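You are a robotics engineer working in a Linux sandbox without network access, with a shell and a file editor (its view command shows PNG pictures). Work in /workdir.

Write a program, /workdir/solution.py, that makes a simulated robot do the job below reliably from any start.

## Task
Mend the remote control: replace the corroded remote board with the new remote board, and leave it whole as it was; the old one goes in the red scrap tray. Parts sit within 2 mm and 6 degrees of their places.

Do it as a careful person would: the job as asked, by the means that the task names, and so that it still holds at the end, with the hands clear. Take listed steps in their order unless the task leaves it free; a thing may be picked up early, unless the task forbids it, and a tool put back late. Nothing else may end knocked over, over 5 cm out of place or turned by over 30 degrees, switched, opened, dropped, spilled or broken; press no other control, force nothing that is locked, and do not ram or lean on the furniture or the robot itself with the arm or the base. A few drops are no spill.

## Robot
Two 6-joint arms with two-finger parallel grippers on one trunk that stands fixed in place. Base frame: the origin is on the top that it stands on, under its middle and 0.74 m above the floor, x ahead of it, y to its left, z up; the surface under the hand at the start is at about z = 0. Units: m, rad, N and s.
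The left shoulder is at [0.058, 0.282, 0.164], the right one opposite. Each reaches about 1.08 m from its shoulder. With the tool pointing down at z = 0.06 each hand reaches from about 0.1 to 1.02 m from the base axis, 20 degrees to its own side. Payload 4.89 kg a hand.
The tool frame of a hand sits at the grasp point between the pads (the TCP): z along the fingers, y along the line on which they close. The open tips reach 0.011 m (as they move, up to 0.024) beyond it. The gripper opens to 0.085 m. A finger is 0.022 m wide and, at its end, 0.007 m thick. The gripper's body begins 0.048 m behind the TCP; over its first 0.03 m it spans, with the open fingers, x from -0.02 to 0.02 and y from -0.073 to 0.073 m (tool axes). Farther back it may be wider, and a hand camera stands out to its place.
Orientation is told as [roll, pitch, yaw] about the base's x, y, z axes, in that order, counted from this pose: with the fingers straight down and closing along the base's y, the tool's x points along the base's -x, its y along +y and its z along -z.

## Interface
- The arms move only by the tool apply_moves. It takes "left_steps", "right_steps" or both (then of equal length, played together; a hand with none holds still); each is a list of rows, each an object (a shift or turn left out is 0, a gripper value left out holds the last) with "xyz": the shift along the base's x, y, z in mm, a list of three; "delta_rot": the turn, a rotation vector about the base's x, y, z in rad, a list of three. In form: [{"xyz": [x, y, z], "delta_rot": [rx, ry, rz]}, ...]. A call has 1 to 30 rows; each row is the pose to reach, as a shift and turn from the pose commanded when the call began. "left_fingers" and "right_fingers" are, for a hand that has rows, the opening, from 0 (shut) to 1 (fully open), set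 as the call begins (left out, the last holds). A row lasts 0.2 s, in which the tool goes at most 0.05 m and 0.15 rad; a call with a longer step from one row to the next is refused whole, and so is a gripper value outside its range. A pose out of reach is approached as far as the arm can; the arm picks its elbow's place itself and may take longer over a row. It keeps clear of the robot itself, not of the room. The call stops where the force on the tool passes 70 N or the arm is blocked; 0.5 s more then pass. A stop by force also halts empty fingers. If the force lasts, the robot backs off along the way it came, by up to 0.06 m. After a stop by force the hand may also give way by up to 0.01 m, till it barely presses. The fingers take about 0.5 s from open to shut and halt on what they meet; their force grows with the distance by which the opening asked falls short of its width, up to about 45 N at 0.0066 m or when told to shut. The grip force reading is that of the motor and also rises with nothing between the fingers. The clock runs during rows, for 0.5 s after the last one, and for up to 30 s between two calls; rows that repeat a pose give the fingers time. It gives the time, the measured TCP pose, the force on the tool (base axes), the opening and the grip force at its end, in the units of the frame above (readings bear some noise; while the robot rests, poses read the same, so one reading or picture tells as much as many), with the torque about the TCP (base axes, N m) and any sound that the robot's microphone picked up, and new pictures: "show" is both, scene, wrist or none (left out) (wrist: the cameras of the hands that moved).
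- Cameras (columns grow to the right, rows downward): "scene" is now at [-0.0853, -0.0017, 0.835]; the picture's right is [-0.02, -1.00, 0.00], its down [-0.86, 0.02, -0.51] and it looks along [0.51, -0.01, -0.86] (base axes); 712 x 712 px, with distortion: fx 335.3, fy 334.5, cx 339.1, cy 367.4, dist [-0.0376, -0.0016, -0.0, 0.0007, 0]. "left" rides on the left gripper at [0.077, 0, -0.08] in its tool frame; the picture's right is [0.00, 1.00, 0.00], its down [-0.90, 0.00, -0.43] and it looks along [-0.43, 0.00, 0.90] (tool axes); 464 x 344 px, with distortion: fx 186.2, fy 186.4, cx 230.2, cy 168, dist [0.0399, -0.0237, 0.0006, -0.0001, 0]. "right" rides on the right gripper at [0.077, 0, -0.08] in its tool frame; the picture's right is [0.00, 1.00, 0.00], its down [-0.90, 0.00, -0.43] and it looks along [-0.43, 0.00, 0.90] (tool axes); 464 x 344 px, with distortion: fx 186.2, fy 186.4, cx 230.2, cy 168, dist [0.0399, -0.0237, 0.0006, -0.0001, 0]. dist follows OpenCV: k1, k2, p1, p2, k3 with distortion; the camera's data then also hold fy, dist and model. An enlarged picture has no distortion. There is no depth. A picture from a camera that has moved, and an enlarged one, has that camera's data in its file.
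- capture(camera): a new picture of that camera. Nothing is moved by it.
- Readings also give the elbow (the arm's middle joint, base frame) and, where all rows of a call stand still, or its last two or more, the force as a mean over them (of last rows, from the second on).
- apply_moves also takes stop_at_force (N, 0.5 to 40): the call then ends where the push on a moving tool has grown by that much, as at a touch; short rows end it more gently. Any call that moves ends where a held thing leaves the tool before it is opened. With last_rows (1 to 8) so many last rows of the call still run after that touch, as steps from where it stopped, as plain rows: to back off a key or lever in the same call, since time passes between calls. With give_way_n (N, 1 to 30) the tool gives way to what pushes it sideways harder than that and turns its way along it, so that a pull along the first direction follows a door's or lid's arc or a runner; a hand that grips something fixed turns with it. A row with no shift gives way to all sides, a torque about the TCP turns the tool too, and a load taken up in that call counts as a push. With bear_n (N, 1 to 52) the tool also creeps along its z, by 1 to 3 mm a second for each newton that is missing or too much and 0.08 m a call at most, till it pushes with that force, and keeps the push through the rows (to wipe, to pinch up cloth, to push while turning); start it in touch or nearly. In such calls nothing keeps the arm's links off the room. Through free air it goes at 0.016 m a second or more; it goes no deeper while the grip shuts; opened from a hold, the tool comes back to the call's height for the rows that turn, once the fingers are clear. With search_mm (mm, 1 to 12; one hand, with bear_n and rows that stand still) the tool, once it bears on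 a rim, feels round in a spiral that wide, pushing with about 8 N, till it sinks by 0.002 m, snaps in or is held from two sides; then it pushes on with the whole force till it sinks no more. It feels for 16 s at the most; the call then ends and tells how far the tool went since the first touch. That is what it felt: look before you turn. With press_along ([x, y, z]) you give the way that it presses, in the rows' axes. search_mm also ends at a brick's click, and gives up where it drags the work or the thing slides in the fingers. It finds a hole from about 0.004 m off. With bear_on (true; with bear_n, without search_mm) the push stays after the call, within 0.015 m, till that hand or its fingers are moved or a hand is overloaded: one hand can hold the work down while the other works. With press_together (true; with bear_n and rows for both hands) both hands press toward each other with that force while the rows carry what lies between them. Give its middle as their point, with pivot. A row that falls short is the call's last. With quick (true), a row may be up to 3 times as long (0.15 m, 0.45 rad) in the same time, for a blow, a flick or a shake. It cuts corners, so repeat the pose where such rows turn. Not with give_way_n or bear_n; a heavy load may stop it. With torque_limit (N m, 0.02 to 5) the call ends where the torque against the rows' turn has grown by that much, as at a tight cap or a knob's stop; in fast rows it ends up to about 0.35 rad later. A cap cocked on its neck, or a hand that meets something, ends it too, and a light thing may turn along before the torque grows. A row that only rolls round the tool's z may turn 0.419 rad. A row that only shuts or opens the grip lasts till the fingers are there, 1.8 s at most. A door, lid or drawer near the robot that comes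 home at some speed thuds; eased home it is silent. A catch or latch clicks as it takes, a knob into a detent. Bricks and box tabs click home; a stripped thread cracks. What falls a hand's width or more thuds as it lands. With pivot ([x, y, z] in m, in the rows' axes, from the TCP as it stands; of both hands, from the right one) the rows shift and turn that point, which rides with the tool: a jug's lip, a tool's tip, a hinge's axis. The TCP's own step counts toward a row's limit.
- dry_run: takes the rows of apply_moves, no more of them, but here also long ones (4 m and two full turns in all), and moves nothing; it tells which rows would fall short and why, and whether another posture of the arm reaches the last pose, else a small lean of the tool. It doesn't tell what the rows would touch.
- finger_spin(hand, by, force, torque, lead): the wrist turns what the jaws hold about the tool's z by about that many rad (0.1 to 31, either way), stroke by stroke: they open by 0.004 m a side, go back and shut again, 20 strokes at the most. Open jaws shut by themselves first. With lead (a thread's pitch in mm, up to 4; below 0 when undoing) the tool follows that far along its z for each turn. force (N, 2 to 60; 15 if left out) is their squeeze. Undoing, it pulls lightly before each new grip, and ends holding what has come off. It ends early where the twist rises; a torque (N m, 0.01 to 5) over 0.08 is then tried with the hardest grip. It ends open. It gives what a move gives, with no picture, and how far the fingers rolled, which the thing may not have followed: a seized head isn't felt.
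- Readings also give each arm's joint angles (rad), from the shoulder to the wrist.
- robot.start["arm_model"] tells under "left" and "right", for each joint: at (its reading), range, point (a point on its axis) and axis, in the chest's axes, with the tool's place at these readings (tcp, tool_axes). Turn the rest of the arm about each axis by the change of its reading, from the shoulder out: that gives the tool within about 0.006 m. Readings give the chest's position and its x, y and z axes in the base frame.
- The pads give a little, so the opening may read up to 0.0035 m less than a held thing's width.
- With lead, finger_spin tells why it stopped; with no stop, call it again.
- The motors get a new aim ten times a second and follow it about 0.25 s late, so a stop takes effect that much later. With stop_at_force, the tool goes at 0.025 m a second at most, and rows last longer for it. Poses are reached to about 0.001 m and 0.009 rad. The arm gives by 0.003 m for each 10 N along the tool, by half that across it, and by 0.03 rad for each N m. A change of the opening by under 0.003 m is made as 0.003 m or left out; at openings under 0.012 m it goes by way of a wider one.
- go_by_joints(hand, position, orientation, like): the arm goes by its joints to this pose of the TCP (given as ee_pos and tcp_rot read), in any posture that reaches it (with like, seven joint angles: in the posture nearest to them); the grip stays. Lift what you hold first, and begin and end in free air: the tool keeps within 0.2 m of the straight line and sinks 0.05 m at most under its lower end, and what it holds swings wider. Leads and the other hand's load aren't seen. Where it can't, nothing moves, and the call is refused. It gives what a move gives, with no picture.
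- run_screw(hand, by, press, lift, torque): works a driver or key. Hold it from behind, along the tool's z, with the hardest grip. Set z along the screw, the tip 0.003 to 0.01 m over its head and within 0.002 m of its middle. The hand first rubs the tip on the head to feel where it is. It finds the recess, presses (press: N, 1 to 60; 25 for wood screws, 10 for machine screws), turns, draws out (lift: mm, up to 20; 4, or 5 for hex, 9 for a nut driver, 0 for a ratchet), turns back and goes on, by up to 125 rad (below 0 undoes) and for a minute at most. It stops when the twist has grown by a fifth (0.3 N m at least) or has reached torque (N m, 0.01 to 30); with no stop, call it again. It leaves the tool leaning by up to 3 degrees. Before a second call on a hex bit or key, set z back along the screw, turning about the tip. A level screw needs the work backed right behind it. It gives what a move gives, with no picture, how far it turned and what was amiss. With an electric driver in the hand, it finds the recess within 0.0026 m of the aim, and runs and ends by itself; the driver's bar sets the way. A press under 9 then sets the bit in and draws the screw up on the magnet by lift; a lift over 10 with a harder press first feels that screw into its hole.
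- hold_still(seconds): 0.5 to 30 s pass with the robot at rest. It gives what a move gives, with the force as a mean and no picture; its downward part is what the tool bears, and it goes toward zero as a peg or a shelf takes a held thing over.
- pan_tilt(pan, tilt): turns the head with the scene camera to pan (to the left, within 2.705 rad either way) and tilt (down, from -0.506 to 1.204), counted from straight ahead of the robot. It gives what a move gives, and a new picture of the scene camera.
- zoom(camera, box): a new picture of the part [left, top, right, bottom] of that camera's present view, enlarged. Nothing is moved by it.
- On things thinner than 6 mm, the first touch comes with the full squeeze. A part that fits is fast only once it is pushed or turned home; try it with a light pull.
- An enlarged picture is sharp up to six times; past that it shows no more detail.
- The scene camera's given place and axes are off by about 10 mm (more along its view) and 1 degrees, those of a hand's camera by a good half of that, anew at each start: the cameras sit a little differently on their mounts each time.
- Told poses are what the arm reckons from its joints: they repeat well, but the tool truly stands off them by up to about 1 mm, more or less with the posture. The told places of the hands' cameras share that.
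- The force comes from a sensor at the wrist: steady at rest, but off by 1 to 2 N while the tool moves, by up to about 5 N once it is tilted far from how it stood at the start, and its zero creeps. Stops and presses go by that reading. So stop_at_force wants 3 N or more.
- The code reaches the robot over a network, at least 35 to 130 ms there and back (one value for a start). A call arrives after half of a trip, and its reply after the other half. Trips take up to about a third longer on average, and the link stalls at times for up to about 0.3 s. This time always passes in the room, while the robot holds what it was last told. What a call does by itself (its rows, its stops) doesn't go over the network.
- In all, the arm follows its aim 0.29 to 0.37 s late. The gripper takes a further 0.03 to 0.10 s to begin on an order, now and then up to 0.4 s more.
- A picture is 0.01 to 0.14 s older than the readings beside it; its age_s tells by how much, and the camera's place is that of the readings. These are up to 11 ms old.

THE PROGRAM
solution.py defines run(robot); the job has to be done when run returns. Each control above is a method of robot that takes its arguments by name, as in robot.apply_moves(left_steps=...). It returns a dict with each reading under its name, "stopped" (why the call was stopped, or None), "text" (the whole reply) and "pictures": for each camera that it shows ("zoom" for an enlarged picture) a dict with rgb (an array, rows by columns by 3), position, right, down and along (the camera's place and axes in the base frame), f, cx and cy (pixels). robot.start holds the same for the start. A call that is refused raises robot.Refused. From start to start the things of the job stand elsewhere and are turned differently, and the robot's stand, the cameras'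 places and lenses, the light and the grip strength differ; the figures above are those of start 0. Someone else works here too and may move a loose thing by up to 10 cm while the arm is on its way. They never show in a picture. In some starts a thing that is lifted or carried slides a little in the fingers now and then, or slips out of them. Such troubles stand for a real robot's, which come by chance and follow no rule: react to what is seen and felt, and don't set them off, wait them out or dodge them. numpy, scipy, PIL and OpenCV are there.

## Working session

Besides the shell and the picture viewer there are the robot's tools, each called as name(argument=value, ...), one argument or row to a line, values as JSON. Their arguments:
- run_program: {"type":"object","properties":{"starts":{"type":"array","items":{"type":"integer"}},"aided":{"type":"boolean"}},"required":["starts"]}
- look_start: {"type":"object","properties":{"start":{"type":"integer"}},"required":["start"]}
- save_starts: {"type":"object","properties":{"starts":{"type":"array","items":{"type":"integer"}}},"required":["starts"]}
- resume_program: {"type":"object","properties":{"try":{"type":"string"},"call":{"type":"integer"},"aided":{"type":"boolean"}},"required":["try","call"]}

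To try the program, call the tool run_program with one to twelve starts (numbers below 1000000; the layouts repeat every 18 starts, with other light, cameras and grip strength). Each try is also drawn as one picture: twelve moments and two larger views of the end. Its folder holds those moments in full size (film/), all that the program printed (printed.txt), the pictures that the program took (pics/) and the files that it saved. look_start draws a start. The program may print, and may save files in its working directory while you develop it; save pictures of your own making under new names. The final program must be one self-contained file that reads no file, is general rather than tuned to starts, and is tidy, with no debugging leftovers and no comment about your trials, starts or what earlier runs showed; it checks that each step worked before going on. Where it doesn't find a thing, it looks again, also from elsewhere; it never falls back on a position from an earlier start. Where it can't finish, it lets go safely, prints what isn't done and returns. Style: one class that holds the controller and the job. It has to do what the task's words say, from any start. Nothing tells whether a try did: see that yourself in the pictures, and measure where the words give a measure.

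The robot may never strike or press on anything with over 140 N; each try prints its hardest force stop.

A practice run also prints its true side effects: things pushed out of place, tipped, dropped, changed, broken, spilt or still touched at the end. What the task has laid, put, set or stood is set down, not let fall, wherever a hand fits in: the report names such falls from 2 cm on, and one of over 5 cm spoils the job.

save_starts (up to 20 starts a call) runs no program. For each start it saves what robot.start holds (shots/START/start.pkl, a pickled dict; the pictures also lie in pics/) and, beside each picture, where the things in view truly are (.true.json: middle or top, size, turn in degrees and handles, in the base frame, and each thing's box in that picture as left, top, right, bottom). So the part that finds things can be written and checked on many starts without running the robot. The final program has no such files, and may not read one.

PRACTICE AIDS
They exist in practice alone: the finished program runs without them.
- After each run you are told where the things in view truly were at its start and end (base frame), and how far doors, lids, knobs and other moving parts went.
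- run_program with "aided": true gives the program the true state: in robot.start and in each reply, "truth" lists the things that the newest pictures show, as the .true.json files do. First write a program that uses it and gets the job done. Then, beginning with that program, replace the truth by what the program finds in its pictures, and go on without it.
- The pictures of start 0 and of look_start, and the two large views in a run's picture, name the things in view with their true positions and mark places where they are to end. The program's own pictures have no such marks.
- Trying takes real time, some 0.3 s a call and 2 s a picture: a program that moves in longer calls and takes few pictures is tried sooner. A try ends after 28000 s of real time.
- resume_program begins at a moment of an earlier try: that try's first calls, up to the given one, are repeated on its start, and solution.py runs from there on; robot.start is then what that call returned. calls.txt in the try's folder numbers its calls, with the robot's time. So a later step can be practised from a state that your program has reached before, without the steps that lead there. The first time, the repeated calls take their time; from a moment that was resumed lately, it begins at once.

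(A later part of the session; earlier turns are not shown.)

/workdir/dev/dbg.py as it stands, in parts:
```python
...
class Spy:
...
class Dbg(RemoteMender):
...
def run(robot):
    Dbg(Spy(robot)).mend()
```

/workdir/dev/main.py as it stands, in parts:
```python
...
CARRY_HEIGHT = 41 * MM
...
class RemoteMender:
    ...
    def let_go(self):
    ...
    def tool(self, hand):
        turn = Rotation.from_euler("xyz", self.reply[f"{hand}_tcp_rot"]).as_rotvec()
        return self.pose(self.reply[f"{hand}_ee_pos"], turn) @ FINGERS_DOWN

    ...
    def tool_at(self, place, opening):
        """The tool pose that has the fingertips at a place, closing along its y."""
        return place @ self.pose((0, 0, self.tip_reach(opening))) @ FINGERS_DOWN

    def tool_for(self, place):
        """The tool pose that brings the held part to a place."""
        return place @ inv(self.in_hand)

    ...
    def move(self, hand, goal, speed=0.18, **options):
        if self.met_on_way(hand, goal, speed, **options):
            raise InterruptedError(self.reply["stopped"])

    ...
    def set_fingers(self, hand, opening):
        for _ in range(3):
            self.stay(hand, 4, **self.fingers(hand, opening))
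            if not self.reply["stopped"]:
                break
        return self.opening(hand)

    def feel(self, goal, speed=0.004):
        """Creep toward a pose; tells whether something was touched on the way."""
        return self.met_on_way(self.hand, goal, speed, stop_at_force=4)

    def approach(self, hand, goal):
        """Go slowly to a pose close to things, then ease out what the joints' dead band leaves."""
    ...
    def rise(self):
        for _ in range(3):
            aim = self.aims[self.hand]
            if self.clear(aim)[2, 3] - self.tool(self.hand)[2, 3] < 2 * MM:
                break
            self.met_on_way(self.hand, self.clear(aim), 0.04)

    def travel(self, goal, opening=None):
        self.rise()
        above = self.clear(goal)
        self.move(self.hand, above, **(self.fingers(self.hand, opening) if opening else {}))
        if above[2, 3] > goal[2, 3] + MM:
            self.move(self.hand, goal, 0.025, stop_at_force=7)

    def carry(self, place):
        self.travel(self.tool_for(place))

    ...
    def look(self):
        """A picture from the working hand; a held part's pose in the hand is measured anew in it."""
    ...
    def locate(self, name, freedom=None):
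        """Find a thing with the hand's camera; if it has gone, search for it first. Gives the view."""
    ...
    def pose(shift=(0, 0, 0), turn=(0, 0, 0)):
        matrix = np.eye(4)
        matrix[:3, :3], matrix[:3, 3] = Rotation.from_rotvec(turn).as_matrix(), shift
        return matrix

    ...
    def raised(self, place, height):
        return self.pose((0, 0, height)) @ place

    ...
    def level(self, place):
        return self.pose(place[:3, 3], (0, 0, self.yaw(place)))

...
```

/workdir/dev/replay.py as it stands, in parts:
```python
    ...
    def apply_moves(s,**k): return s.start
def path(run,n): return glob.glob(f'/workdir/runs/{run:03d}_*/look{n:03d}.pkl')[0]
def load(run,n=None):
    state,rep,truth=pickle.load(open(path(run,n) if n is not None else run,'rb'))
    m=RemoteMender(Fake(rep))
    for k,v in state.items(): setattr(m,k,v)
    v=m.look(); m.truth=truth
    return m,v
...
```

```bash
cd /workdir && cat > dev/lg.sh <<'EOF'
#!/bin/bash
# condensed log: lg.sh RUN START [width]
d=/workdir/runs/$(printf %03d $1)_start$2; f=$d/log.txt; [ -f $f ] || f=$d/printed.txt
awk '/^  #/{n=$1; if ($0 ~ /heard|stopped/ && $0 !~ /stop_at_force.: 4/) print substr($0,1,230); next}{print n, $0}' $f | sed -e 's/ at \[[^]]*\] yaw [-0-9.]*//' -e 's/, age [0-9]*//' -e 's/  */ /g' -e 's/stopped in row//' -e 's/ (left hand): the force on the tool changed.*//' | cut -c1-${3:-170}
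EOF
python3 - <<'EOF'
d=open('/workdir/dev/dbg.py').read()
d=d.replace("TN = {",'''import builtins
LOG = open("log.txt", "w", buffering=1)


def print(*a):
    builtins.print(*a, file=LOG)
    if str(a[0]).startswith(("Trying", "Stopped", "The remote is", "The hands")):
        builtins.print(str(a[0])[:110])


TN = {''',1)
open('/workdir/dev/dbg.py','w').write(d)
r=open('/workdir/dev/replay.py').read()
r=r.replace("def path(run,n): return glob.glob(f'/workdir/runs/{run:03d}_*/look{n:03d}.pkl')[0]","def path(run,n): return glob.glob(f'/workdir/runs/{run[0]:03d}_start{run[1]}/look{n:03d}.pkl')[0]")
open('/workdir/dev/replay.py','w').write(r)
EOF
grep -n "===== take the keypad" -A32 runs/017_start1/printed.txt | cut -c1-200 | tail -22; dev/lg.sh 17 2 | sed -n '/MOUNT/,$p' | grep -v "^#[0-9]* rest\|HOLD" | head -70
```

```text
99-  #66 115s l n2 [0.3493, 0.0744, 0.0498] [-0.002, -0.003, -2.279] F[0.4, -0.1, -0.1] w0.0472 g0.1  
100-  #67 117s l n4 [0.3494, 0.0743, 0.0499] [-0.002, -0.003, -2.279] F[0.6, -0.1, -0.1] w0.0328 g1.5 {'left_fingers': 0.387} 
101-  #68 119s l n4 [0.3492, 0.0744, 0.068] [-0.002, -0.003, -2.279] F[0.1, -0.2, -0.4] w0.0328 g1.5  
102-  #69 120s l n1 [0.3493, 0.0743, 0.068] [-0.002, -0.003, -2.279] F[0.1, 0.0, -0.4] w0.0328 g1.5 {'show': 'wrist'} 
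103- HOLD [ 0.4 -0.2 22.9 -0.6 -6.9  2.6] keypad at [349.3  74.7  45.1] yaw -130.7 tilt 0.6 | ERR xy [-0.7 -0.3] z 0.1 yaw 0.3 (tilt 0, age 0)
104-  #70 122s l n9 [0.2832, -0.201, 0.0706] [0.0, 0.009, -1.698] F[0.5, 0.3, -0.4] w0.032 g0.1  
105-  #71 123s l n1 [0.2834, -0.2007, 0.0707] [0.0, 0.007, -1.698] F[0.5, 0.3, -0.4] w0.032 g0.1  
106-  #72 124s l n1 [0.2833, -0.2007, 0.0707] [0.0, 0.007, -1.698] F[0.6, 0.3, -0.3] w0.032 g0.0  
107-Trying again to take the keypad out: the keypad slipped out of the fingers.
108-  #73 126s l n2 [0.2809, -0.2198, 0.0694] [0.002, -0.002, -1.698] F[0.6, 0.3, -0.2] w0.0852 g0.1 {'left_fingers': 1.0} 
109-  #74 126s l n1 [0.281, -0.2198, 0.0693] [0.002, -0.002, -1.698] F[0.4, 0.4, -0.1] w0.0852 g0.0 {'show': 'wrist'} 
110- REJECT [0.19, 0.18, 0.16] keypad at [ 301.4 -216.5   -0.5] yaw -98.6 tilt 0.4 | ERR xy [ -26.6 -179.5] z -7.5 yaw 20.4 (tilt 21, age 0)
111- REJECT [0.19, 0.18, 0.16] keypad at [ 301.4 -216.5   -0.5] yaw -98.6 tilt 0.4 | ERR xy [ -26.6 -179.5] z -7.5 yaw 20.4 (tilt 21, age 0)
112- REJECT [0.18, 0.18, 0.17] keypad at [ 301.4 -216.4   -0.2] yaw -98.6 tilt 0.5 | ERR xy [ -26.6 -179.4] z -7.2 yaw 20.4 (tilt 21, age 0)
113- REJECT [0.18, 0.18, 0.11] keypad at [ 311.7 -192.5   28.8] yaw -98.5 tilt 0.3 | ERR xy [ -16.3 -155.5] z 21.8 yaw 20.5 (tilt 21, age 0)
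114- REJECT [0.23, 0.21, 0.2, 0.15] keypad at [ 373.4 -216.3   24.3] yaw -97.9 tilt 0.3 | ERR xy [  45.4 -179.3] z 17.3 yaw 21.1 (tilt 21, age 0)
115-  #75 130s l n6 [0.281, -0.2196, 0.2195] [0.002, -0.002, -1.698] F[-0.7, -0.1, -0.2] w0.0852 g0.0  
116-  #76 134s l n17 [0.4999, 0.42, 0.3404] [-0.002, 0.0, 0.0] F[-0.3, -0.3, 0.1] w0.0852 g0.0  
117-  #77 pan_tilt 
118-  #78 zoom 
119- ACCEPT [0.54, 0.46, 0.35, 0.23] keypad at [338.8 -31.3  22.6] yaw -119.0 tilt 0.6 | ERR xy [10.8  5.7] z 15.6 yaw 0.0 (tilt 21, age 0)
120-  #79 142s l n19 [0.329, -0.0485, 0.0896] [0.0, 0.0, -2.078] F[-0.2, 0.0, -0.1] w0.0852 g0.1 {'left_fingers': 1.0} 
#30 MOUNT [ -3.5 -4.3 -11.3 -5. 14. 2.7] floor 6.64
#30 job board tilt 1.8 | ERR xy [-0.2 1.6] z 6.6 yaw -0.5 (tilt 0)
#30 remote tilt 0.4 | ERR xy [0.8 0.8] z -0.5 yaw 0.3 (tilt 0)
#30 new board tilt 0.2 | ERR xy [0.4 1.8] z -0.3 yaw -0.2 (tilt 0)
#30 scrap tray tilt 1.9 | ERR xy [4.4 3.9] z -0.4 yaw -0.5 (tilt 0)
#30 ===== take the face plate off
#32 ACCEPT [1.0, 0.26, 0.2] remote tilt 0.0 | ERR xy [0.5 0.8] z -0.3 yaw 0.3 (tilt 0)
#35 ACCEPT [0.89, 0.31, 0.22] remote tilt 0.4 | ERR xy [0.9 0.7] z -0.5 yaw 0.3 (tilt 0)
 #43 74s l n5 [0.2238, 0.1269, 0.0499] [0.002, 0.0, -0.784] F[0.3, -0.1, 0.0] w0.0499 g31.5 ['heard: pop']
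#51 ACCEPT [1.0, 0.25, 0.2] rest 1 tilt 0.0
#60 ACCEPT [1.0, 0.3, 0.29] face plate tilt 0.4 | ERR xy [-0. 1.7] z -0.7 yaw -0.3 (tilt 0)
#60 ===== take the keypad out
#62 ACCEPT [1.0, 0.21, 0.19] keypad tilt 0.2 | ERR xy [0.7 0.8] z -0.2 yaw -0.4 (tilt 0)
#65 ACCEPT [1.0, 0.38, 0.22] keypad tilt 0.1 | ERR xy [0.6 0.8] z -0.1 yaw -0.5 (tilt 0)
#75 ACCEPT [0.98, 0.42, 0.17] rest 0 tilt 0.0
#84 ACCEPT [0.99, 0.23, 0.21] keypad tilt 0.2 | ERR xy [0.9 1.4] z 0.0 yaw -0.0 (tilt 0)
#84 ===== put the old board in the scrap tray
#86 ACCEPT [0.9, 0.34, 0.27] old board tilt 0.3 | ERR xy [0.2 1.6] z -1.1 yaw -0.1 (tilt 0)
#92 ACCEPT [0.89, 0.34, 0.27] old board tilt 0.3 | ERR xy [0.2 1.8] z -0.9 yaw -0.0 (tilt 0)
#98 ACCEPT [0.97, 0.45, 0.21] scrap tray tilt 0.0 | ERR xy [0.7 1.9] z -0.3 yaw -0.1 (tilt 0)
#111 ACCEPT [0.82, 0.32, 0.32] old board tilt 0.2 | ERR xy [0.4 0.7] z -1.6 yaw 0.1 (tilt 0)
#111 ===== fit the new board
#113 ACCEPT [1.0, 0.47, 0.34] body tilt 0.0 | ERR xy [0.3 1.4] z -0.3 yaw 0.1 (tilt 0)
#115 ACCEPT [1.0, 0.3, 0.29] new board tilt 0.5 | ERR xy [0.4 1.6] z -0.8 yaw -0.1 (tilt 0)
#119 ACCEPT [1.0, 0.3, 0.3] new board tilt 0.4 | ERR xy [0.3 1.3] z -0.6 yaw -0.2 (tilt 0)
#125 ACCEPT [1.0, 0.95, 0.2] body tilt 0.0 | ERR xy [0. 1.1] z -0.3 yaw 0.0 (tilt 0)
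#135 ACCEPT [1.0, 0.3, 0.3] new board tilt 0.4 | ERR xy [0.2 1.7] z -0.7 yaw 0.1 (tilt 0)
#135 ACCEPT [1.0, 0.31] body tilt 0.0 | ERR xy [0.1 1.5] z -0.3 yaw 0.1 (tilt 0)
#135 ===== fit the keypad
#137 ACCEPT [1.0, 0.25, 0.24] body tilt 0.0 | ERR xy [-0.1 1.3] z -0.3 yaw 0.1 (tilt 0)
#139 ACCEPT [0.99, 0.24, 0.17] keypad tilt 0.1 | ERR xy [0.8 1.5] z 0.1 yaw -0.1 (tilt 0)
#143 ACCEPT [0.98, 0.29, 0.25] keypad tilt 0.3 | ERR xy [0.7 1.3] z 0.1 yaw -0.1 (tilt 0)
#151 ACCEPT [1.0, 1.0, 0.2] body tilt 0.0 | ERR xy [0.2 1.3] z -0.3 yaw 0.1 (tilt 0)
#165 ACCEPT [1.0, 0.26, 0.18] keypad tilt 0.3 | ERR xy [0.8 1.5] z -0.4 yaw 0.1 (tilt 0)
#165 ACCEPT [1.0, 0.31] body tilt 0.0 | ERR xy [0.2 1.2] z -0.2 yaw 0.1 (tilt 0)
#165 ===== fit the face plate
#167 ACCEPT [1.0, 0.32, 0.31] body tilt 0.0 | ERR xy [-0. 1.5] z -0.3 yaw 0.1 (tilt 0)
#169 ACCEPT [1.0, 0.3, 0.29] face plate tilt 0.4 | ERR xy [0.2 1.6] z -0.6 yaw -0.3 (tilt 0)
#173 ACCEPT [0.98, 0.29, 0.29] face plate tilt 0.1 | ERR xy [-0.3 1.8] z -0.5 yaw -0.3 (tilt 0)
#182 ACCEPT [0.69, 0.15, 0.08] body tilt 0.0 | ERR xy [0.5 1.3] z -0.3 yaw 0.1 (tilt 0)
#192 ACCEPT [0.99, 0.29, 0.29] face plate tilt 0.2 | ERR xy [0.6 1.3] z -0.2 yaw 0.0 (tilt 0)
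#194 REJECT [0.54, 0.52, 0.42] body tilt 0.0 | ERR xy [2.8 4.3] z -0.3 yaw -0.1 (tilt 0)
#194 REJECT [0.54, 0.52, 0.42] body tilt 0.0 | ERR xy [2.8 4.3] z -0.3 yaw -0.1 (tilt 0)
#194 ACCEPT [0.68, 0.65, 0.58, 0.56] body tilt 0.5 | ERR xy [ 41.3 -40.7] z 9.3 yaw -0.9 (tilt 0)
#196 REJECT [0.41, 0.34, 0.32] body tilt 0.0 | ERR xy [ 49.1 -46.1] z -0.4 yaw -2.2 (tilt 0)
#196 REJECT [0.41, 0.34, 0.32] body tilt 0.0 | ERR xy [ 49.1 -46.1] z -0.4 yaw -2.2 (tilt 0)
#196 ACCEPT [0.72, 0.44, 0.38, 0.31] body tilt 0.3 | ERR xy [ 9.3 -0.1] z -9.4 yaw 0.2 (tilt 0)
#198 ACCEPT [0.6, 0.59, 0.42] body tilt 0.0 | ERR xy [-1.8 0.4] z -0.3 yaw 1.6 (tilt 0)
#198 Trying again to fit the face plate: the face plate does not sit in its place.
#200 REJECT [0.58, 0.58, 0.55] body tilt 0.0 | ERR xy [-2. -1.] z -0.3 yaw 2.5 (tilt 0)
#200 REJECT [0.58, 0.58, 0.55] body tilt 0.0 | ERR xy [-2. -1.] z -0.3 yaw 2.5 (tilt 0)
#200 ACCEPT [0.63, 0.62, 0.56, 0.54] body tilt 0.6 | ERR xy [ 30. -28.8] z 10.7 yaw -0.5 (tilt 0)
#202 REJECT [0.35, 0.33, 0.32] body tilt 0.0 | ERR xy [ 13.3 -17.5] z -0.4 yaw 2.4 (tilt 0)
#202 REJECT [0.35, 0.33, 0.32] body tilt 0.0 | ERR xy [ 13.3 -17.5] z -0.4 yaw 2.4 (tilt 0)
#202 REJECT [0.41, 0.4, 0.38, 0.38] body tilt 0.3 | ERR xy [10.2 -0.8] z -9.3 yaw 0.0 (tilt 0)
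#206 ACCEPT [0.67, 0.37, 0.34, 0.32] body tilt 0.8 | ERR xy [19.1 -0. ] z 20.1 yaw -0.3 (tilt 0)
#208 ACCEPT [0.6, 0.57, 0.38] body tilt 0.0 | ERR xy [-2.3 0.8] z -0.3 yaw 1.8 (tilt 0)
#210 ACCEPT [0.98, 0.29, 0.29] face plate tilt 0.1 | ERR xy [0.8 1.4] z -0.1 yaw 0.0 (tilt 0)
#213 ACCEPT [0.93, 0.29, 0.28] face plate tilt 0.1 | ERR xy [0.5 1.4] z -0.3 yaw 0.0 (tilt 0)
#221 REJECT [0.53, 0.11, 0.09] body tilt 0.0 | ERR xy [-0.3 3.5] z -0.4 yaw -0.3 (tilt 0)
#221 REJECT [0.53, 0.11, 0.09] body tilt 0.0 | ERR xy [-0.3 3.5] z -0.4 yaw -0.3 (tilt 0)
#221 ACCEPT [0.63, 0.37, 0.3, 0.22] body tilt 0.3 | ERR xy [-2.6 1.8] z 3.8 yaw 0.0 (tilt 0)
#223 ACCEPT [1.0, 0.29, 0.22] body tilt 0.0 | ERR xy [0.3 0.8] z -0.3 yaw -0.5 (tilt 0)
#225 ACCEPT [0.69, 0.16, 0.14] body tilt 0.0 | ERR xy [0.1 1.1] z -0.3 yaw -0.5 (tilt 0)
#238 ACCEPT [0.98, 0.29, 0.29] face plate tilt 0.3 | ERR xy [0.6 1.6] z -0.1 yaw -0.4 (tilt 0)
#238 REJECT [0.59, 0.59, 0.07] body tilt 0.0 | ERR xy [-1.9 -0. ] z -0.3 yaw 1.1 (tilt 0)
#240 ACCEPT [0.6, 0.54, 0.34] body tilt 0.0 | ERR xy [-1.9 -0.1] z -0.3 yaw 1.1 (tilt 0)
#240 Trying again to fit the face plate: the face plate does not sit in its place.
#242 ACCEPT [0.6, 0.42, 0.39] body tilt 0.0 | ERR xy [-1.4 0.3] z -0.3 yaw 0.8 (tilt 0)
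#244 ACCEPT [0.98, 0.29, 0.29] face plate tilt 0.4 | ERR xy [0.6 1.5] z -0.2 yaw -0.4 (tilt 0)
```

```bash
cd /workdir && cat > dev/mk.py <<'EOF'
"""mk.py RUN START N body.py : solution.py = main + dbg + state of look N + def go(m) from body.py"""
import sys,pickle,base64
run,start,n,body=sys.argv[1:5]
state,_,_=pickle.load(open(f'/workdir/runs/{int(run):03d}_start{start}/look{int(n):03d}.pkl','rb'))
s=open('/workdir/dev/main.py').read()+open('/workdir/dev/dbg.py').read()+open(body).read()
s+=f'''
def run(robot):
    import pickle,base64
    m=Dbg(Spy(robot))
    for k,v in pickle.loads(base64.b64decode({base64.b64encode(pickle.dumps(state))!r})).items(): setattr(m,k,v)
    m.closed=False
    go(m)
'''
open('/workdir/solution.py','w').write(s)
EOF
cat > dev/g1.py <<'EOF'

def go(m):
    a=m.raised(m.level(m.places['body']),CARRY_HEIGHT); b=m.raised(m.level(m.places['rest 1']),CARRY_HEIGHT)
    try:
        for k in range(12):
            m.carry(b); m.carry(a); m.look()
    except InterruptedError as e:
        print("Stopped",e)
EOF
python3 dev/mk.py 17 1 69 dev/g1.py; sed -n 66,71p runs/017_start1/calls.txt
```

```text
66 115.0 s apply_moves
67 117.0 s apply_moves
68 118.6 s apply_moves
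69 119.5 s apply_moves
70 122.3 s apply_moves
71 123.3 s apply_moves
```

resume_program(
  try="017_start1",
  call=69,
  aided=true,
)

```text
start 1: the program ran to its end; ended at 126 s after 3 calls; force stops 0; side effects: none; picture: runs/018_start1/film.png
truly, at the start (base frame, m): remote body middle [0.338, 0.059, 0.02], turned -130.0 degrees; new remote board middle [0.386, -0.205, 0.016], turned -98.0 degrees; rubber keypad middle [0.351, 0.075, 0.032], turned -130.0 degrees; face plate middle [0.351, 0.075, 0.026], turned -130.0 degrees; red scrap tray top [0.381, 0.22, 0.011], turned 82.0 degrees; remote control leaflet middle [0.625, 0.015, 0.133], turned -90.0 degrees; scrap tray middle [0.381, 0.22, 0.016], turned -98.0 degrees; job board middle [0.341, 0.014, 0.008], turned -98.0 degrees
truly, at the end (base frame, m): remote body middle [0.337, 0.06, 0.02], turned -131.0 degrees; new remote board middle [0.386, -0.205, 0.016], turned -98.0 degrees; rubber keypad middle [0.316, -0.024, 0.026], turned -123.0 degrees; face plate middle [0.311, -0.195, 0.013], turned -98.0 degrees; corroded remote board middle [0.35, 0.075, 0.026], turned -131.0 degrees; red scrap tray top [0.381, 0.22, 0.011], turned 82.0 degrees; job board middle [0.341, 0.014, 0.008], turned -98.0 degrees; remote control leaflet middle [0.625, 0.015, 0.133], turned -90.0 degrees; scrap tray middle [0.381, 0.22, 0.016], turned -98.0 degrees
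Stopped
```

```bash
cd /workdir && cut -c1-170 runs/018*/log.txt | head -70
```

```text
  #1 123s l n9 [0.2334, -0.1857, 0.0717] [-0.002, -0.005, -1.705] F[-0.4, -0.5, -0.6] w0.032 g0.0  
  #2 125s l n1 [0.2334, -0.1858, 0.0706] [-0.002, -0.005, -1.705] F[-0.1, -0.8, -0.5] w0.032 g0.0  
  #3 126s l n1 [0.2334, -0.1859, 0.0706] [-0.002, -0.005, -1.705] F[-0.2, -0.8, -0.5] w0.032 g0.1  
Stopped the keypad slipped out of the fingers
```

```bash
cd /workdir && cat > dev/g1.py <<'EOF'

def go(m):
    a=m.raised(m.level(m.places['body']),CARRY_HEIGHT); b=m.raised(m.level(m.places['rest 1']),CARRY_HEIGHT)
    try:
        m.set_fingers('left',0.029); m.look()
        for k in range(8):
            m.carry(b); m.carry(a); m.look()
    except InterruptedError as e:
        print("Stopped",e)
EOF
python3 dev/mk.py 17 1 69 dev/g1.py
```

```text
(no output)
```

resume_program(
  try="017_start1",
  call=69,
  aided=true,
)

```text
start 1: the program ran to its end; ended at 125 s after 4 calls; force stops 0; side effects: none; picture: runs/019_start1/film.png
truly, at the start (base frame, m): remote body middle [0.338, 0.059, 0.02], turned -130.0 degrees; new remote board middle [0.386, -0.205, 0.016], turned -98.0 degrees; rubber keypad middle [0.351, 0.075, 0.032], turned -130.0 degrees; face plate middle [0.351, 0.075, 0.026], turned -130.0 degrees; red scrap tray top [0.381, 0.22, 0.011], turned 82.0 degrees; remote control leaflet middle [0.625, 0.015, 0.133], turned -90.0 degrees; scrap tray middle [0.381, 0.22, 0.016], turned -98.0 degrees; job board middle [0.341, 0.014, 0.008], turned -98.0 degrees
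truly, at the end (base frame, m): remote body middle [0.337, 0.06, 0.02], turned -131.0 degrees; new remote board middle [0.386, -0.205, 0.016], turned -98.0 degrees; rubber keypad middle [0.35, 0.075, 0.032], turned -131.0 degrees; face plate middle [0.311, -0.195, 0.013], turned -98.0 degrees; job board middle [0.341, 0.014, 0.008], turned -98.0 degrees; scrap tray middle [0.381, 0.22, 0.016], turned -98.0 degrees; remote control leaflet middle [0.625, 0.015, 0.133], turned -90.0 degrees
Stopped
```

```bash
cd /workdir && cut -c1-170 runs/019*/log.txt | head -40
```

```text
  #1 122s l n4 [0.3492, 0.0744, 0.0681] [-0.002, -0.003, -2.279] F[0.1, -0.3, -0.3] w0.0296 g0.0 {'left_fingers': 0.34} 
  #2 123s l n1 [0.3492, 0.0744, 0.0681] [-0.002, -0.003, -2.279] F[0.1, -0.1, -0.2] w0.0296 g0.0 {'show': 'wrist'} 
  #3 124s l n1 [0.3492, 0.0744, 0.0681] [-0.002, -0.003, -2.279] F[0.1, 0.1, -0.2] w0.0296 g0.1  
  #4 125s l n1 [0.3492, 0.0744, 0.0681] [-0.002, -0.003, -2.279] F[0.2, -0.2, -0.2] w0.0296 g0.1  
Stopped the keypad slipped out of the fingers
```

```bash
cd /workdir && cat > dev/g1.py <<'EOF'

def go(m):
    a=m.raised(m.level(m.places['body']),CARRY_HEIGHT); b=m.raised(m.level(m.places['rest 1']),CARRY_HEIGHT)
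    try:
        for k in range(8):
            m.look()
        for k in range(1,9):
            m.move('left', m.pose(0.02*np.array([-0.3,-1,0]))@m.aims['left'], 0.02); m.look()
    except InterruptedError as e:
        print("Stopped",e)
EOF
python3 dev/mk.py 17 1 69 dev/g1.py
```

```text
(no output)
```

resume_program(
  try="017_start1",
  call=69,
  aided=true,
)

```text
start 1: the program ran to its end; ended at 155 s after 26 calls; force stops 0; side effects: rc keys is still touched; picture: runs/020_start1/film.png
truly, at the start (base frame, m): remote body middle [0.338, 0.059, 0.02], turned -130.0 degrees; new remote board middle [0.386, -0.205, 0.016], turned -98.0 degrees; rubber keypad middle [0.351, 0.075, 0.032], turned -130.0 degrees; face plate middle [0.351, 0.075, 0.026], turned -130.0 degrees; red scrap tray top [0.381, 0.22, 0.011], turned 82.0 degrees; remote control leaflet middle [0.625, 0.015, 0.133], turned -90.0 degrees; scrap tray middle [0.381, 0.22, 0.016], turned -98.0 degrees; job board middle [0.341, 0.014, 0.008], turned -98.0 degrees
truly, at the end (base frame, m): remote body middle [0.337, 0.06, 0.02], turned -131.0 degrees; new remote board middle [0.386, -0.205, 0.016], turned -98.0 degrees; rubber keypad middle [0.302, -0.084, 0.05], turned -131.0 degrees; face plate middle [0.311, -0.195, 0.013], turned -98.0 degrees; corroded remote board middle [0.35, 0.075, 0.026], turned -131.0 degrees; red scrap tray top [0.381, 0.22, 0.011], turned 82.0 degrees; job board middle [0.341, 0.014, 0.008], turned -98.0 degrees; scrap tray middle [0.381, 0.22, 0.016], turned -98.0 degrees; remote control leaflet middle [0.625, 0.015, 0.133], turned -90.0 degrees
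```

```bash
cd /workdir && cut -c1-130 runs/020*/log.txt | head -40
```

```text
  #1 120s l n1 [0.3492, 0.0744, 0.0682] [-0.002, -0.003, -2.279] F[0.2, -0.2, -0.7] w0.0328 g1.4 {'show': 'wrist'} 
 HOLD [ 0.3 -0.1 22.8 -1.8 -3.7  2.7] keypad at [349.2  74.7  45.4] yaw -130.7 tilt 0.4 | ERR xy [-0.8 -0.3] z 0.4 yaw 0.3 (tilt 0
  #2 122s l n1 [0.3492, 0.0744, 0.0682] [-0.002, -0.003, -2.279] F[0.2, -0.1, -0.5] w0.0328 g1.4 {'show': 'wrist'} 
 HOLD [ 0.2 -0.1 23.   1.2 -6.9  2.9] keypad at [349.2  74.6  45.2] yaw -130.7 tilt 0.6 | ERR xy [-0.8 -0.4] z 0.2 yaw 0.3 (tilt 0
  #3 123s l n1 [0.3492, 0.0744, 0.0682] [-0.002, -0.003, -2.279] F[0.0, -0.1, -0.4] w0.0328 g1.0 {'show': 'wrist'} 
 HOLD [ 0.3 -0.1 23.   0.7 -6.8  3.1] keypad at [349.2  74.7  45.2] yaw -130.8 tilt 0.6 | ERR xy [-0.8 -0.3] z 0.2 yaw 0.2 (tilt 0
  #4 124s l n1 [0.3492, 0.0744, 0.0682] [-0.002, -0.003, -2.279] F[0.2, 0.0, -0.4] w0.0328 g1.0 {'show': 'wrist'} 
 HOLD [ 0.2 -0.1 23.  -0.6 -5.9  3. ] keypad at [349.2  74.6  45.2] yaw -130.7 tilt 0.5 | ERR xy [-0.8 -0.4] z 0.2 yaw 0.3 (tilt 0
  #5 125s l n1 [0.3492, 0.0744, 0.0682] [-0.002, -0.003, -2.279] F[0.2, -0.1, -0.5] w0.0328 g1.0 {'show': 'wrist'} 
 HOLD [ 0.2 -0.1 23.2  0.5 -8.5  2.9] keypad at [349.2  74.6  45. ] yaw -130.7 tilt 0.7 | ERR xy [-0.8 -0.4] z 0.0 yaw 0.3 (tilt 0
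  #6 126s l n1 [0.3492, 0.0744, 0.0682] [-0.002, -0.003, -2.279] F[-0.1, -0.1, -0.5] w0.0328 g0.6 {'show': 'wrist'} 
  #7 127s l n1 [0.3492, 0.0744, 0.0682] [-0.002, -0.003, -2.279] F[0.1, 0.0, -0.4] w0.0328 g1.5  
 HOLD [ 0.3 -0.1 23.   0.3 -6.9  3.1] keypad at [349.2  74.7  45.2] yaw -130.8 tilt 0.6 | ERR xy [-0.8 -0.3] z 0.2 yaw 0.2 (tilt 0
  #8 128s l n1 [0.3492, 0.0744, 0.0682] [-0.002, -0.003, -2.279] F[0.1, -0.1, -0.4] w0.0328 g1.4 {'show': 'wrist'} 
 HOLD [ 0.2 -0.1 23.   1.4 -6.8  3.1] keypad at [349.2  74.6  45.2] yaw -130.8 tilt 0.6 | ERR xy [-0.8 -0.4] z 0.2 yaw 0.2 (tilt 0
  #9 129s l n1 [0.3492, 0.0744, 0.0682] [-0.002, -0.003, -2.279] F[0.0, -0.1, -0.6] w0.0328 g1.4 {'show': 'wrist'} 
 HOLD [ 0.3 -0.1 23.   2.  -7.4  3.2] keypad at [349.2  74.7  45.2] yaw -130.8 tilt 0.6 | ERR xy [-0.8 -0.3] z 0.2 yaw 0.2 (tilt 0
  #10 131s l n7 [0.3438, 0.0545, 0.0682] [-0.002, -0.003, -2.279] F[0.0, 0.1, -0.4] w0.0328 g0.5  
  #11 132s l n1 [0.3438, 0.0545, 0.0683] [-0.002, -0.003, -2.279] F[-0.2, -0.1, -0.2] w0.0328 g0.9  
  #12 133s l n1 [0.3438, 0.0545, 0.0683] [-0.002, -0.003, -2.279] F[-0.1, 0.1, -0.3] w0.0328 g1.3 {'show': 'wrist'} 
 HOLD [ 0.3 -0.5 23.2  2.  -9.1  4.2] keypad at [343.6  55.   45.1] yaw -130.8 tilt 0.7 | ERR xy [-1.4  0. ] z 0.1 yaw 0.2 (tilt 0
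  #13 135s l n7 [0.3372, 0.0347, 0.0684] [-0.002, -0.003, -2.279] F[-0.2, 0.2, -0.7] w0.0328 g1.7  
  #14 136s l n1 [0.3373, 0.0347, 0.0685] [-0.002, -0.003, -2.279] F[-0.2, 0.1, -0.7] w0.0328 g1.6 {'show': 'wrist'} 
 HOLD [-0.2 -0.1 23.2  2.9 -7.7  4.6] keypad at [337.   34.6  45.3] yaw -130.8 tilt 0.7 | ERR xy [-1.  -0.4] z 0.3 yaw 0.2 (tilt 0
  #15 138s l n7 [0.3314, 0.0142, 0.0678] [-0.002, -0.002, -2.279] F[0.0, -0.1, -0.4] w0.0328 g1.1  
  #16 139s l n1 [0.3314, 0.0143, 0.0679] [-0.002, -0.003, -2.279] F[0.0, 0.2, -0.6] w0.0328 g1.1 {'show': 'wrist'} 
 HOLD [  0.2  -0.3  23.7   4.3 -15.4   6. ] keypad at [331.2  14.7  44.2] yaw -130.9 tilt 1.1 | ERR xy [-0.8 -0.3] z 0.2 yaw 0.1 (
  #17 142s l n7 [0.3253, -0.0053, 0.0678] [-0.002, -0.003, -2.279] F[0.2, 0.4, 0.0] w0.0328 g1.0  
  #18 142s l n1 [0.3254, -0.0053, 0.0678] [-0.002, -0.003, -2.279] F[0.2, 0.2, 0.2] w0.0328 g1.9 {'show': 'wrist'} 
 HOLD [  0.3  -0.4  23.5   8.4 -15.3   6.2] keypad at [325.2  -4.9  44.3] yaw -130.9 tilt 1.2 | ERR xy [-0.8 -0.9] z 0.3 yaw 0.1 (
  #19 145s l n7 [0.3193, -0.0255, 0.0684] [-0.002, -0.002, -2.279] F[0.0, 0.2, -0.3] w0.0328 g1.4  
  #20 146s l n1 [0.3194, -0.0254, 0.0682] [-0.002, -0.003, -2.279] F[0.2, 0.4, -0.3] w0.0328 g1.3 {'show': 'wrist'} 
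 HOLD [ 0.1  0.  22.8  9.1 -7.2  4. ] keypad at [319.4 -25.4  45.4] yaw -130.8 tilt 0.9 | ERR xy [-0.6 -0.4] z 0.4 yaw 0.2 (tilt 0
  #21 148s l n7 [0.3132, -0.0454, 0.0679] [-0.002, -0.002, -2.279] F[0.1, 0.5, 0.0] w0.0328 g1.3  
  #22 149s l n1 [0.3132, -0.0453, 0.0679] [-0.002, -0.003, -2.279] F[0.2, 0.4, 0.0] w0.0328 g1.1 {'show': 'wrist'} 
 HOLD [ 0.3 -0.4 23.2  5.5 -6.9  4.5] keypad at [313.  -44.9  44.7] yaw -130.8 tilt 0.7 | ERR xy [-1.   0.1] z -0.3 yaw 0.2 (tilt 
  #23 151s l n7 [0.3069, -0.0657, 0.0682] [-0.002, -0.002, -2.279] F[-0.4, -0.1, -0.2] w0.0328 g0.9  
  #24 152s l n1 [0.307, -0.0656, 0.0683] [-0.002, -0.003, -2.279] F[-0.4, 0.0, -0.1] w0.0328 g1.4 {'show': 'wrist'} 
 HOLD [ 0.4 -0.2 23.5 -0.5 -9.6  5.6] keypad at [307.  -65.2  44.8] yaw -130.9 tilt 0.7 | ERR xy [-1.  -0.2] z -0.2 yaw 0.1 (tilt 
  #25 154s l n7 [0.3013, -0.0853, 0.0679] [-0.002, -0.002, -2.279] F[0.0, 0.3, -0.1] w0.0328 g1.0  
```

```bash
cd /workdir && sed -n 88,100p runs/017_start1/printed.txt | cut -c1-150; cat > dev/g1.py <<'EOF'

def go(m):
    a=m.raised(m.level(m.places['body']),CARRY_HEIGHT); b=m.raised(m.level(m.places['rest 1']),CARRY_HEIGHT)
    place=m.level(m.places['keypad'])
    for sq in (0.028,0.024,0.031,0.035):
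      try:
        print("SQ",sq)
        m.travel(m.tool_at(m.raised(place,0.012),sq),0.047)
        m.approach('left',m.tool_at(m.raised(place,0.0006),sq))
        m.set_fingers('left',sq)
        m.feel(m.tool_at(m.raised(place,-0.003),sq),0.002)
        m.held,m.in_hand='keypad',inv(m.tool('left'))@place
        m.rise(); m.look()
        for k in range(3):
            m.carry(b); m.carry(a); m.look()
        m.carry(m.raised(place,0.012)); m.approach('left',m.tool_for(m.raised(place,0.0045))); m.feel(m.tool_for(m.raised(place,-0.002)))
        m.let_go()
      except InterruptedError as e:
        print("Stopped",e)
      m.locate('keypad'); place=m.level(m.places['keypad'])
      if place[2,3]<0.024: break
EOF
ls runs/017_start1/look06*; 
```

```text
===== take the keypad out
  #58 105s l n9 [0.3365, 0.0593, 0.0694] [-0.002, -0.003, -2.279] F[0.0, -0.5, -0.2] w0.0852 g0.1 {'left_fingers': 1.0} 
  #59 106s l n1 [0.3366, 0.0591, 0.0694] [-0.002, -0.003, -2.279] F[-0.1, -0.5, 0.0] w0.0852 g0.0 {'show': 'wrist'} 
 ACCEPT [1.0, 0.25, 0.21] keypad at [349.2  74.1  26.8] yaw -130.7 tilt 0.6 | ERR xy [-0.8 -0.9] z -0.2 yaw -0.7 (tilt 0, age 0)
  #60 107s l n2 [0.3492, 0.074, 0.0685] [0.004, -0.01, -2.28] F[0.1, -0.7, -0.6] w0.0472 g0.1 {'left_fingers': 0.551} 
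  #61 109s l n6 [0.3491, 0.0746, 0.056] [0.004, -0.009, -2.28] F[0.3, -0.6, 0.6] w0.0472 g0.0 {'stop_at_force': 7} 
  #62 110s l n1 [0.3491, 0.0746, 0.056] [0.004, -0.009, -2.28] F[0.2, -0.6, 0.7] w0.0472 g0.1 {'show': 'wrist'} 
 ACCEPT [0.98, 0.37, 0.25] keypad at [349.3  74.4  27.1] yaw -130.7 tilt 0.7 | ERR xy [-0.7 -0.6] z 0.1 yaw -0.7 (tilt 0, age 0)
  #63 112s l n4 [0.3493, 0.0744, 0.0497] [-0.002, -0.003, -2.279] F[0.4, -0.1, 0.1] w0.0472 g0.0 {'stop_at_force': 7} 
  #64 113s l n2 [0.3493, 0.0744, 0.0508] [-0.002, -0.003, -2.279] F[0.4, 0.6, -0.5] w0.0472 g0.1  
  #65 114s l n2 [0.3493, 0.0744, 0.0508] [-0.002, -0.003, -2.279] F[0.6, 0.7, -0.5] w0.0472 g0.0  
  #66 115s l n2 [0.3493, 0.0744, 0.0498] [-0.002, -0.003, -2.279] F[0.4, -0.1, -0.1] w0.0472 g0.1  
  #67 117s l n4 [0.3494, 0.0743, 0.0499] [-0.002, -0.003, -2.279] F[0.6, -0.1, -0.1] w0.0328 g1.5 {'left_fingers': 0.387} 
runs/017_start1/look062.pkl
runs/017_start1/look069.pkl
```

```bash
cd /workdir && sed -i 's/    place=m.level(m.places\[.keypad.\])$/    m.locate("keypad"); place=m.level(m.places["keypad"])/' dev/g1.py && python3 dev/mk.py 17 1 62 dev/g1.py
```

```text
(no output)
```

resume_program(
  try="017_start1",
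  call=62,
  aided=true,
)

```text
start 1: the program ran to its end; ended at 148 s after 23 calls; force stops 0; side effects: none; picture: runs/021_start1/film.png
truly, at the start (base frame, m): remote body middle [0.338, 0.059, 0.02], turned -130.0 degrees; new remote board middle [0.386, -0.205, 0.016], turned -98.0 degrees; rubber keypad middle [0.351, 0.075, 0.032], turned -130.0 degrees; face plate middle [0.351, 0.075, 0.026], turned -130.0 degrees; red scrap tray top [0.381, 0.22, 0.011], turned 82.0 degrees; remote control leaflet middle [0.625, 0.015, 0.133], turned -90.0 degrees; scrap tray middle [0.381, 0.22, 0.016], turned -98.0 degrees; job board middle [0.341, 0.014, 0.008], turned -98.0 degrees
truly, at the end (base frame, m): remote body middle [0.337, 0.06, 0.02], turned -130.0 degrees; new remote board middle [0.386, -0.205, 0.016], turned -98.0 degrees; rubber keypad middle [0.28, -0.094, 0.017], turned -109.0 degrees; face plate middle [0.311, -0.195, 0.013], turned -98.0 degrees; corroded remote board middle [0.35, 0.075, 0.026], turned -130.0 degrees; red scrap tray top [0.381, 0.22, 0.011], turned 82.0 degrees; job board middle [0.341, 0.014, 0.008], turned -98.0 degrees; scrap tray middle [0.381, 0.22, 0.016], turned -98.0 degrees; remote control leaflet middle [0.625, 0.015, 0.133], turned -90.0 degrees
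Stopped
```

```bash
cd /workdir && sed -e 's/ \[[-0-9., ]*\] F/ F/' -e 's/ at \[.*| /|/' runs/021*/log.txt | cut -c1-130 | head -90
```

```text
  #1 111s l n3 [0.3494, 0.0747, 0.0681] F[-0.2, 0.5, -0.6] w0.0472 g0.1  
  #2 112s l n2 [0.3369, 0.0595, 0.0698] F[0.2, 0.1, -0.6] w0.0852 g0.0 {'left_fingers': 1.0} 
  #3 113s l n1 [0.337, 0.0595, 0.0699] F[0.2, 0.1, -0.4] w0.0852 g0.0 {'show': 'wrist'} 
 ACCEPT [1.0, 0.21, 0.2] keypad|ERR xy [-0.8 -0.7] z -0.2 yaw -0.7 (tilt 0, age 0)
SQ 0.028
  #4 115s l n2 [0.3491, 0.0744, 0.0689] F[-0.6, 0.4, 0.3] w0.0472 g0.1 {'left_fingers': 0.551} 
  #5 116s l n3 [0.3491, 0.0744, 0.0623] F[0.4, 0.2, 0.4] w0.0472 g0.1 {'stop_at_force': 7} 
  #6 118s l n5 [0.3491, 0.0743, 0.0505] F[0.6, -0.1, 0.1] w0.0472 g0.1 {'stop_at_force': 7} 
  #7 120s l n4 [0.3492, 0.0742, 0.051] F[0.7, -0.3, 2.6] w0.0284 g2.8 {'left_fingers': 0.328} 
  #8 121s l n10 [0.3489, 0.0744, 0.0508] F[0.2, 0.3, 0.8] w0.034 g18.7 {'stop_at_force': 4} ['stopped in row 5 (left hand): the fo
  #9 123s l n4 [0.3487, 0.0742, 0.0692] F[-0.7, -0.4, -0.7] w0.0348 g28.8  
  #10 124s l n1 [0.3487, 0.0742, 0.0691] F[-1.1, -0.3, -0.7] w0.0348 g29.0 {'show': 'wrist'} 
 HOLD [ 0.9 -0.2 21.6 15.5 12.7  0.3] keypad|ERR xy [-1.8  0.9] z 2.5 yaw -0.5 (tilt 1, age 0)
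  #11 126s l n9 [0.2323, -0.1863, 0.0697] F[0.0, -0.2, -0.5] w0.032 g17.2  
  #12 129s l n9 [0.3495, 0.0738, 0.0699] F[-0.4, -0.6, -1.1] w0.032 g17.1  
  #13 130s l n1 [0.3495, 0.0736, 0.0698] F[-0.4, -0.6, -1.1] w0.032 g16.9 {'show': 'wrist'} 
 NOHOLD [ 0.9 -0.2 21.6 15.5 12.7  0.3] keypad|ERR xy [-1.  -0.1] z 6.2 yaw -0.4 (tilt 3, age 0)
  #14 133s l n9 [0.2324, -0.1865, 0.069] F[-0.2, 0.3, -0.2] w0.032 g17.0  
  #15 136s l n9 [0.3491, 0.0737, 0.0693] F[-0.1, -0.2, -0.5] w0.032 g17.5  
  #16 137s l n1 [0.3492, 0.0735, 0.0693] F[-0.2, -0.1, -0.4] w0.032 g16.9 {'show': 'wrist'} 
 NOHOLD [ 0.9 -0.2 21.6 15.5 12.7  0.3] keypad|ERR xy [-0.3 -0. ] z 5.7 yaw 0.1 (tilt 2, age 0)
  #17 139s l n9 [0.2472, -0.1536, 0.0695] F[-0.4, -0.1, 0.1] w0.0264 g0.1  ['stopped in row 8 (left hand): the held thing left the
  #18 140s l n1 [0.2471, -0.1535, 0.0694] F[-0.4, -0.2, 0.3] w0.0284 g0.0  
  #19 141s l n1 [0.2471, -0.1535, 0.0694] F[-0.4, 0.2, 0.2] w0.0284 g0.1  
Stopped the keypad slipped out of the fingers
  #20 143s l n2 [0.2431, -0.1719, 0.0695] F[0.4, 0.0, -0.2] w0.0852 g0.1 {'left_fingers': 1.0} 
  #21 144s l n1 [0.2431, -0.1719, 0.0695] F[0.3, 0.1, -0.3] w0.0852 g0.0 {'show': 'wrist'} 
 REJECT [0.21, 0.21, 0.19] keypad|ERR xy [-15.8 -44.5] z 6.3 yaw -0.3 (tilt 4, age 0)
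 REJECT [0.21, 0.21, 0.19] keypad|ERR xy [-15.8 -44.5] z 6.3 yaw -0.3 (tilt 4, age 0)
 REJECT [0.21, 0.19, 0.19] keypad|ERR xy [-15.9 -44.5] z 6.6 yaw -0.3 (tilt 4, age 0)
 REJECT [0.21, 0.09, 0.06] keypad|ERR xy [-15.9 -44.6] z 7.0 yaw -0.3 (tilt 4, age 0)
 ACCEPT [0.93, 0.35, 0.21, 0.21] keypad|ERR xy [-1.  -1.1] z 5.9 yaw 0.0 (tilt 4, age 0)
  #22 147s l n3 [0.2728, -0.1136, 0.09] F[-0.4, -0.4, -0.1] w0.0852 g0.1 {'left_fingers': 1.0} 
  #23 148s l n1 [0.2727, -0.1138, 0.0899] F[-0.3, -0.3, -0.2] w0.0852 g0.1 {'show': 'wrist'} 
 ACCEPT [0.96, 0.22, 0.17] keypad|ERR xy [-1.2 -2.1] z 5.4 yaw -0.5 (tilt 4, age 0)
```

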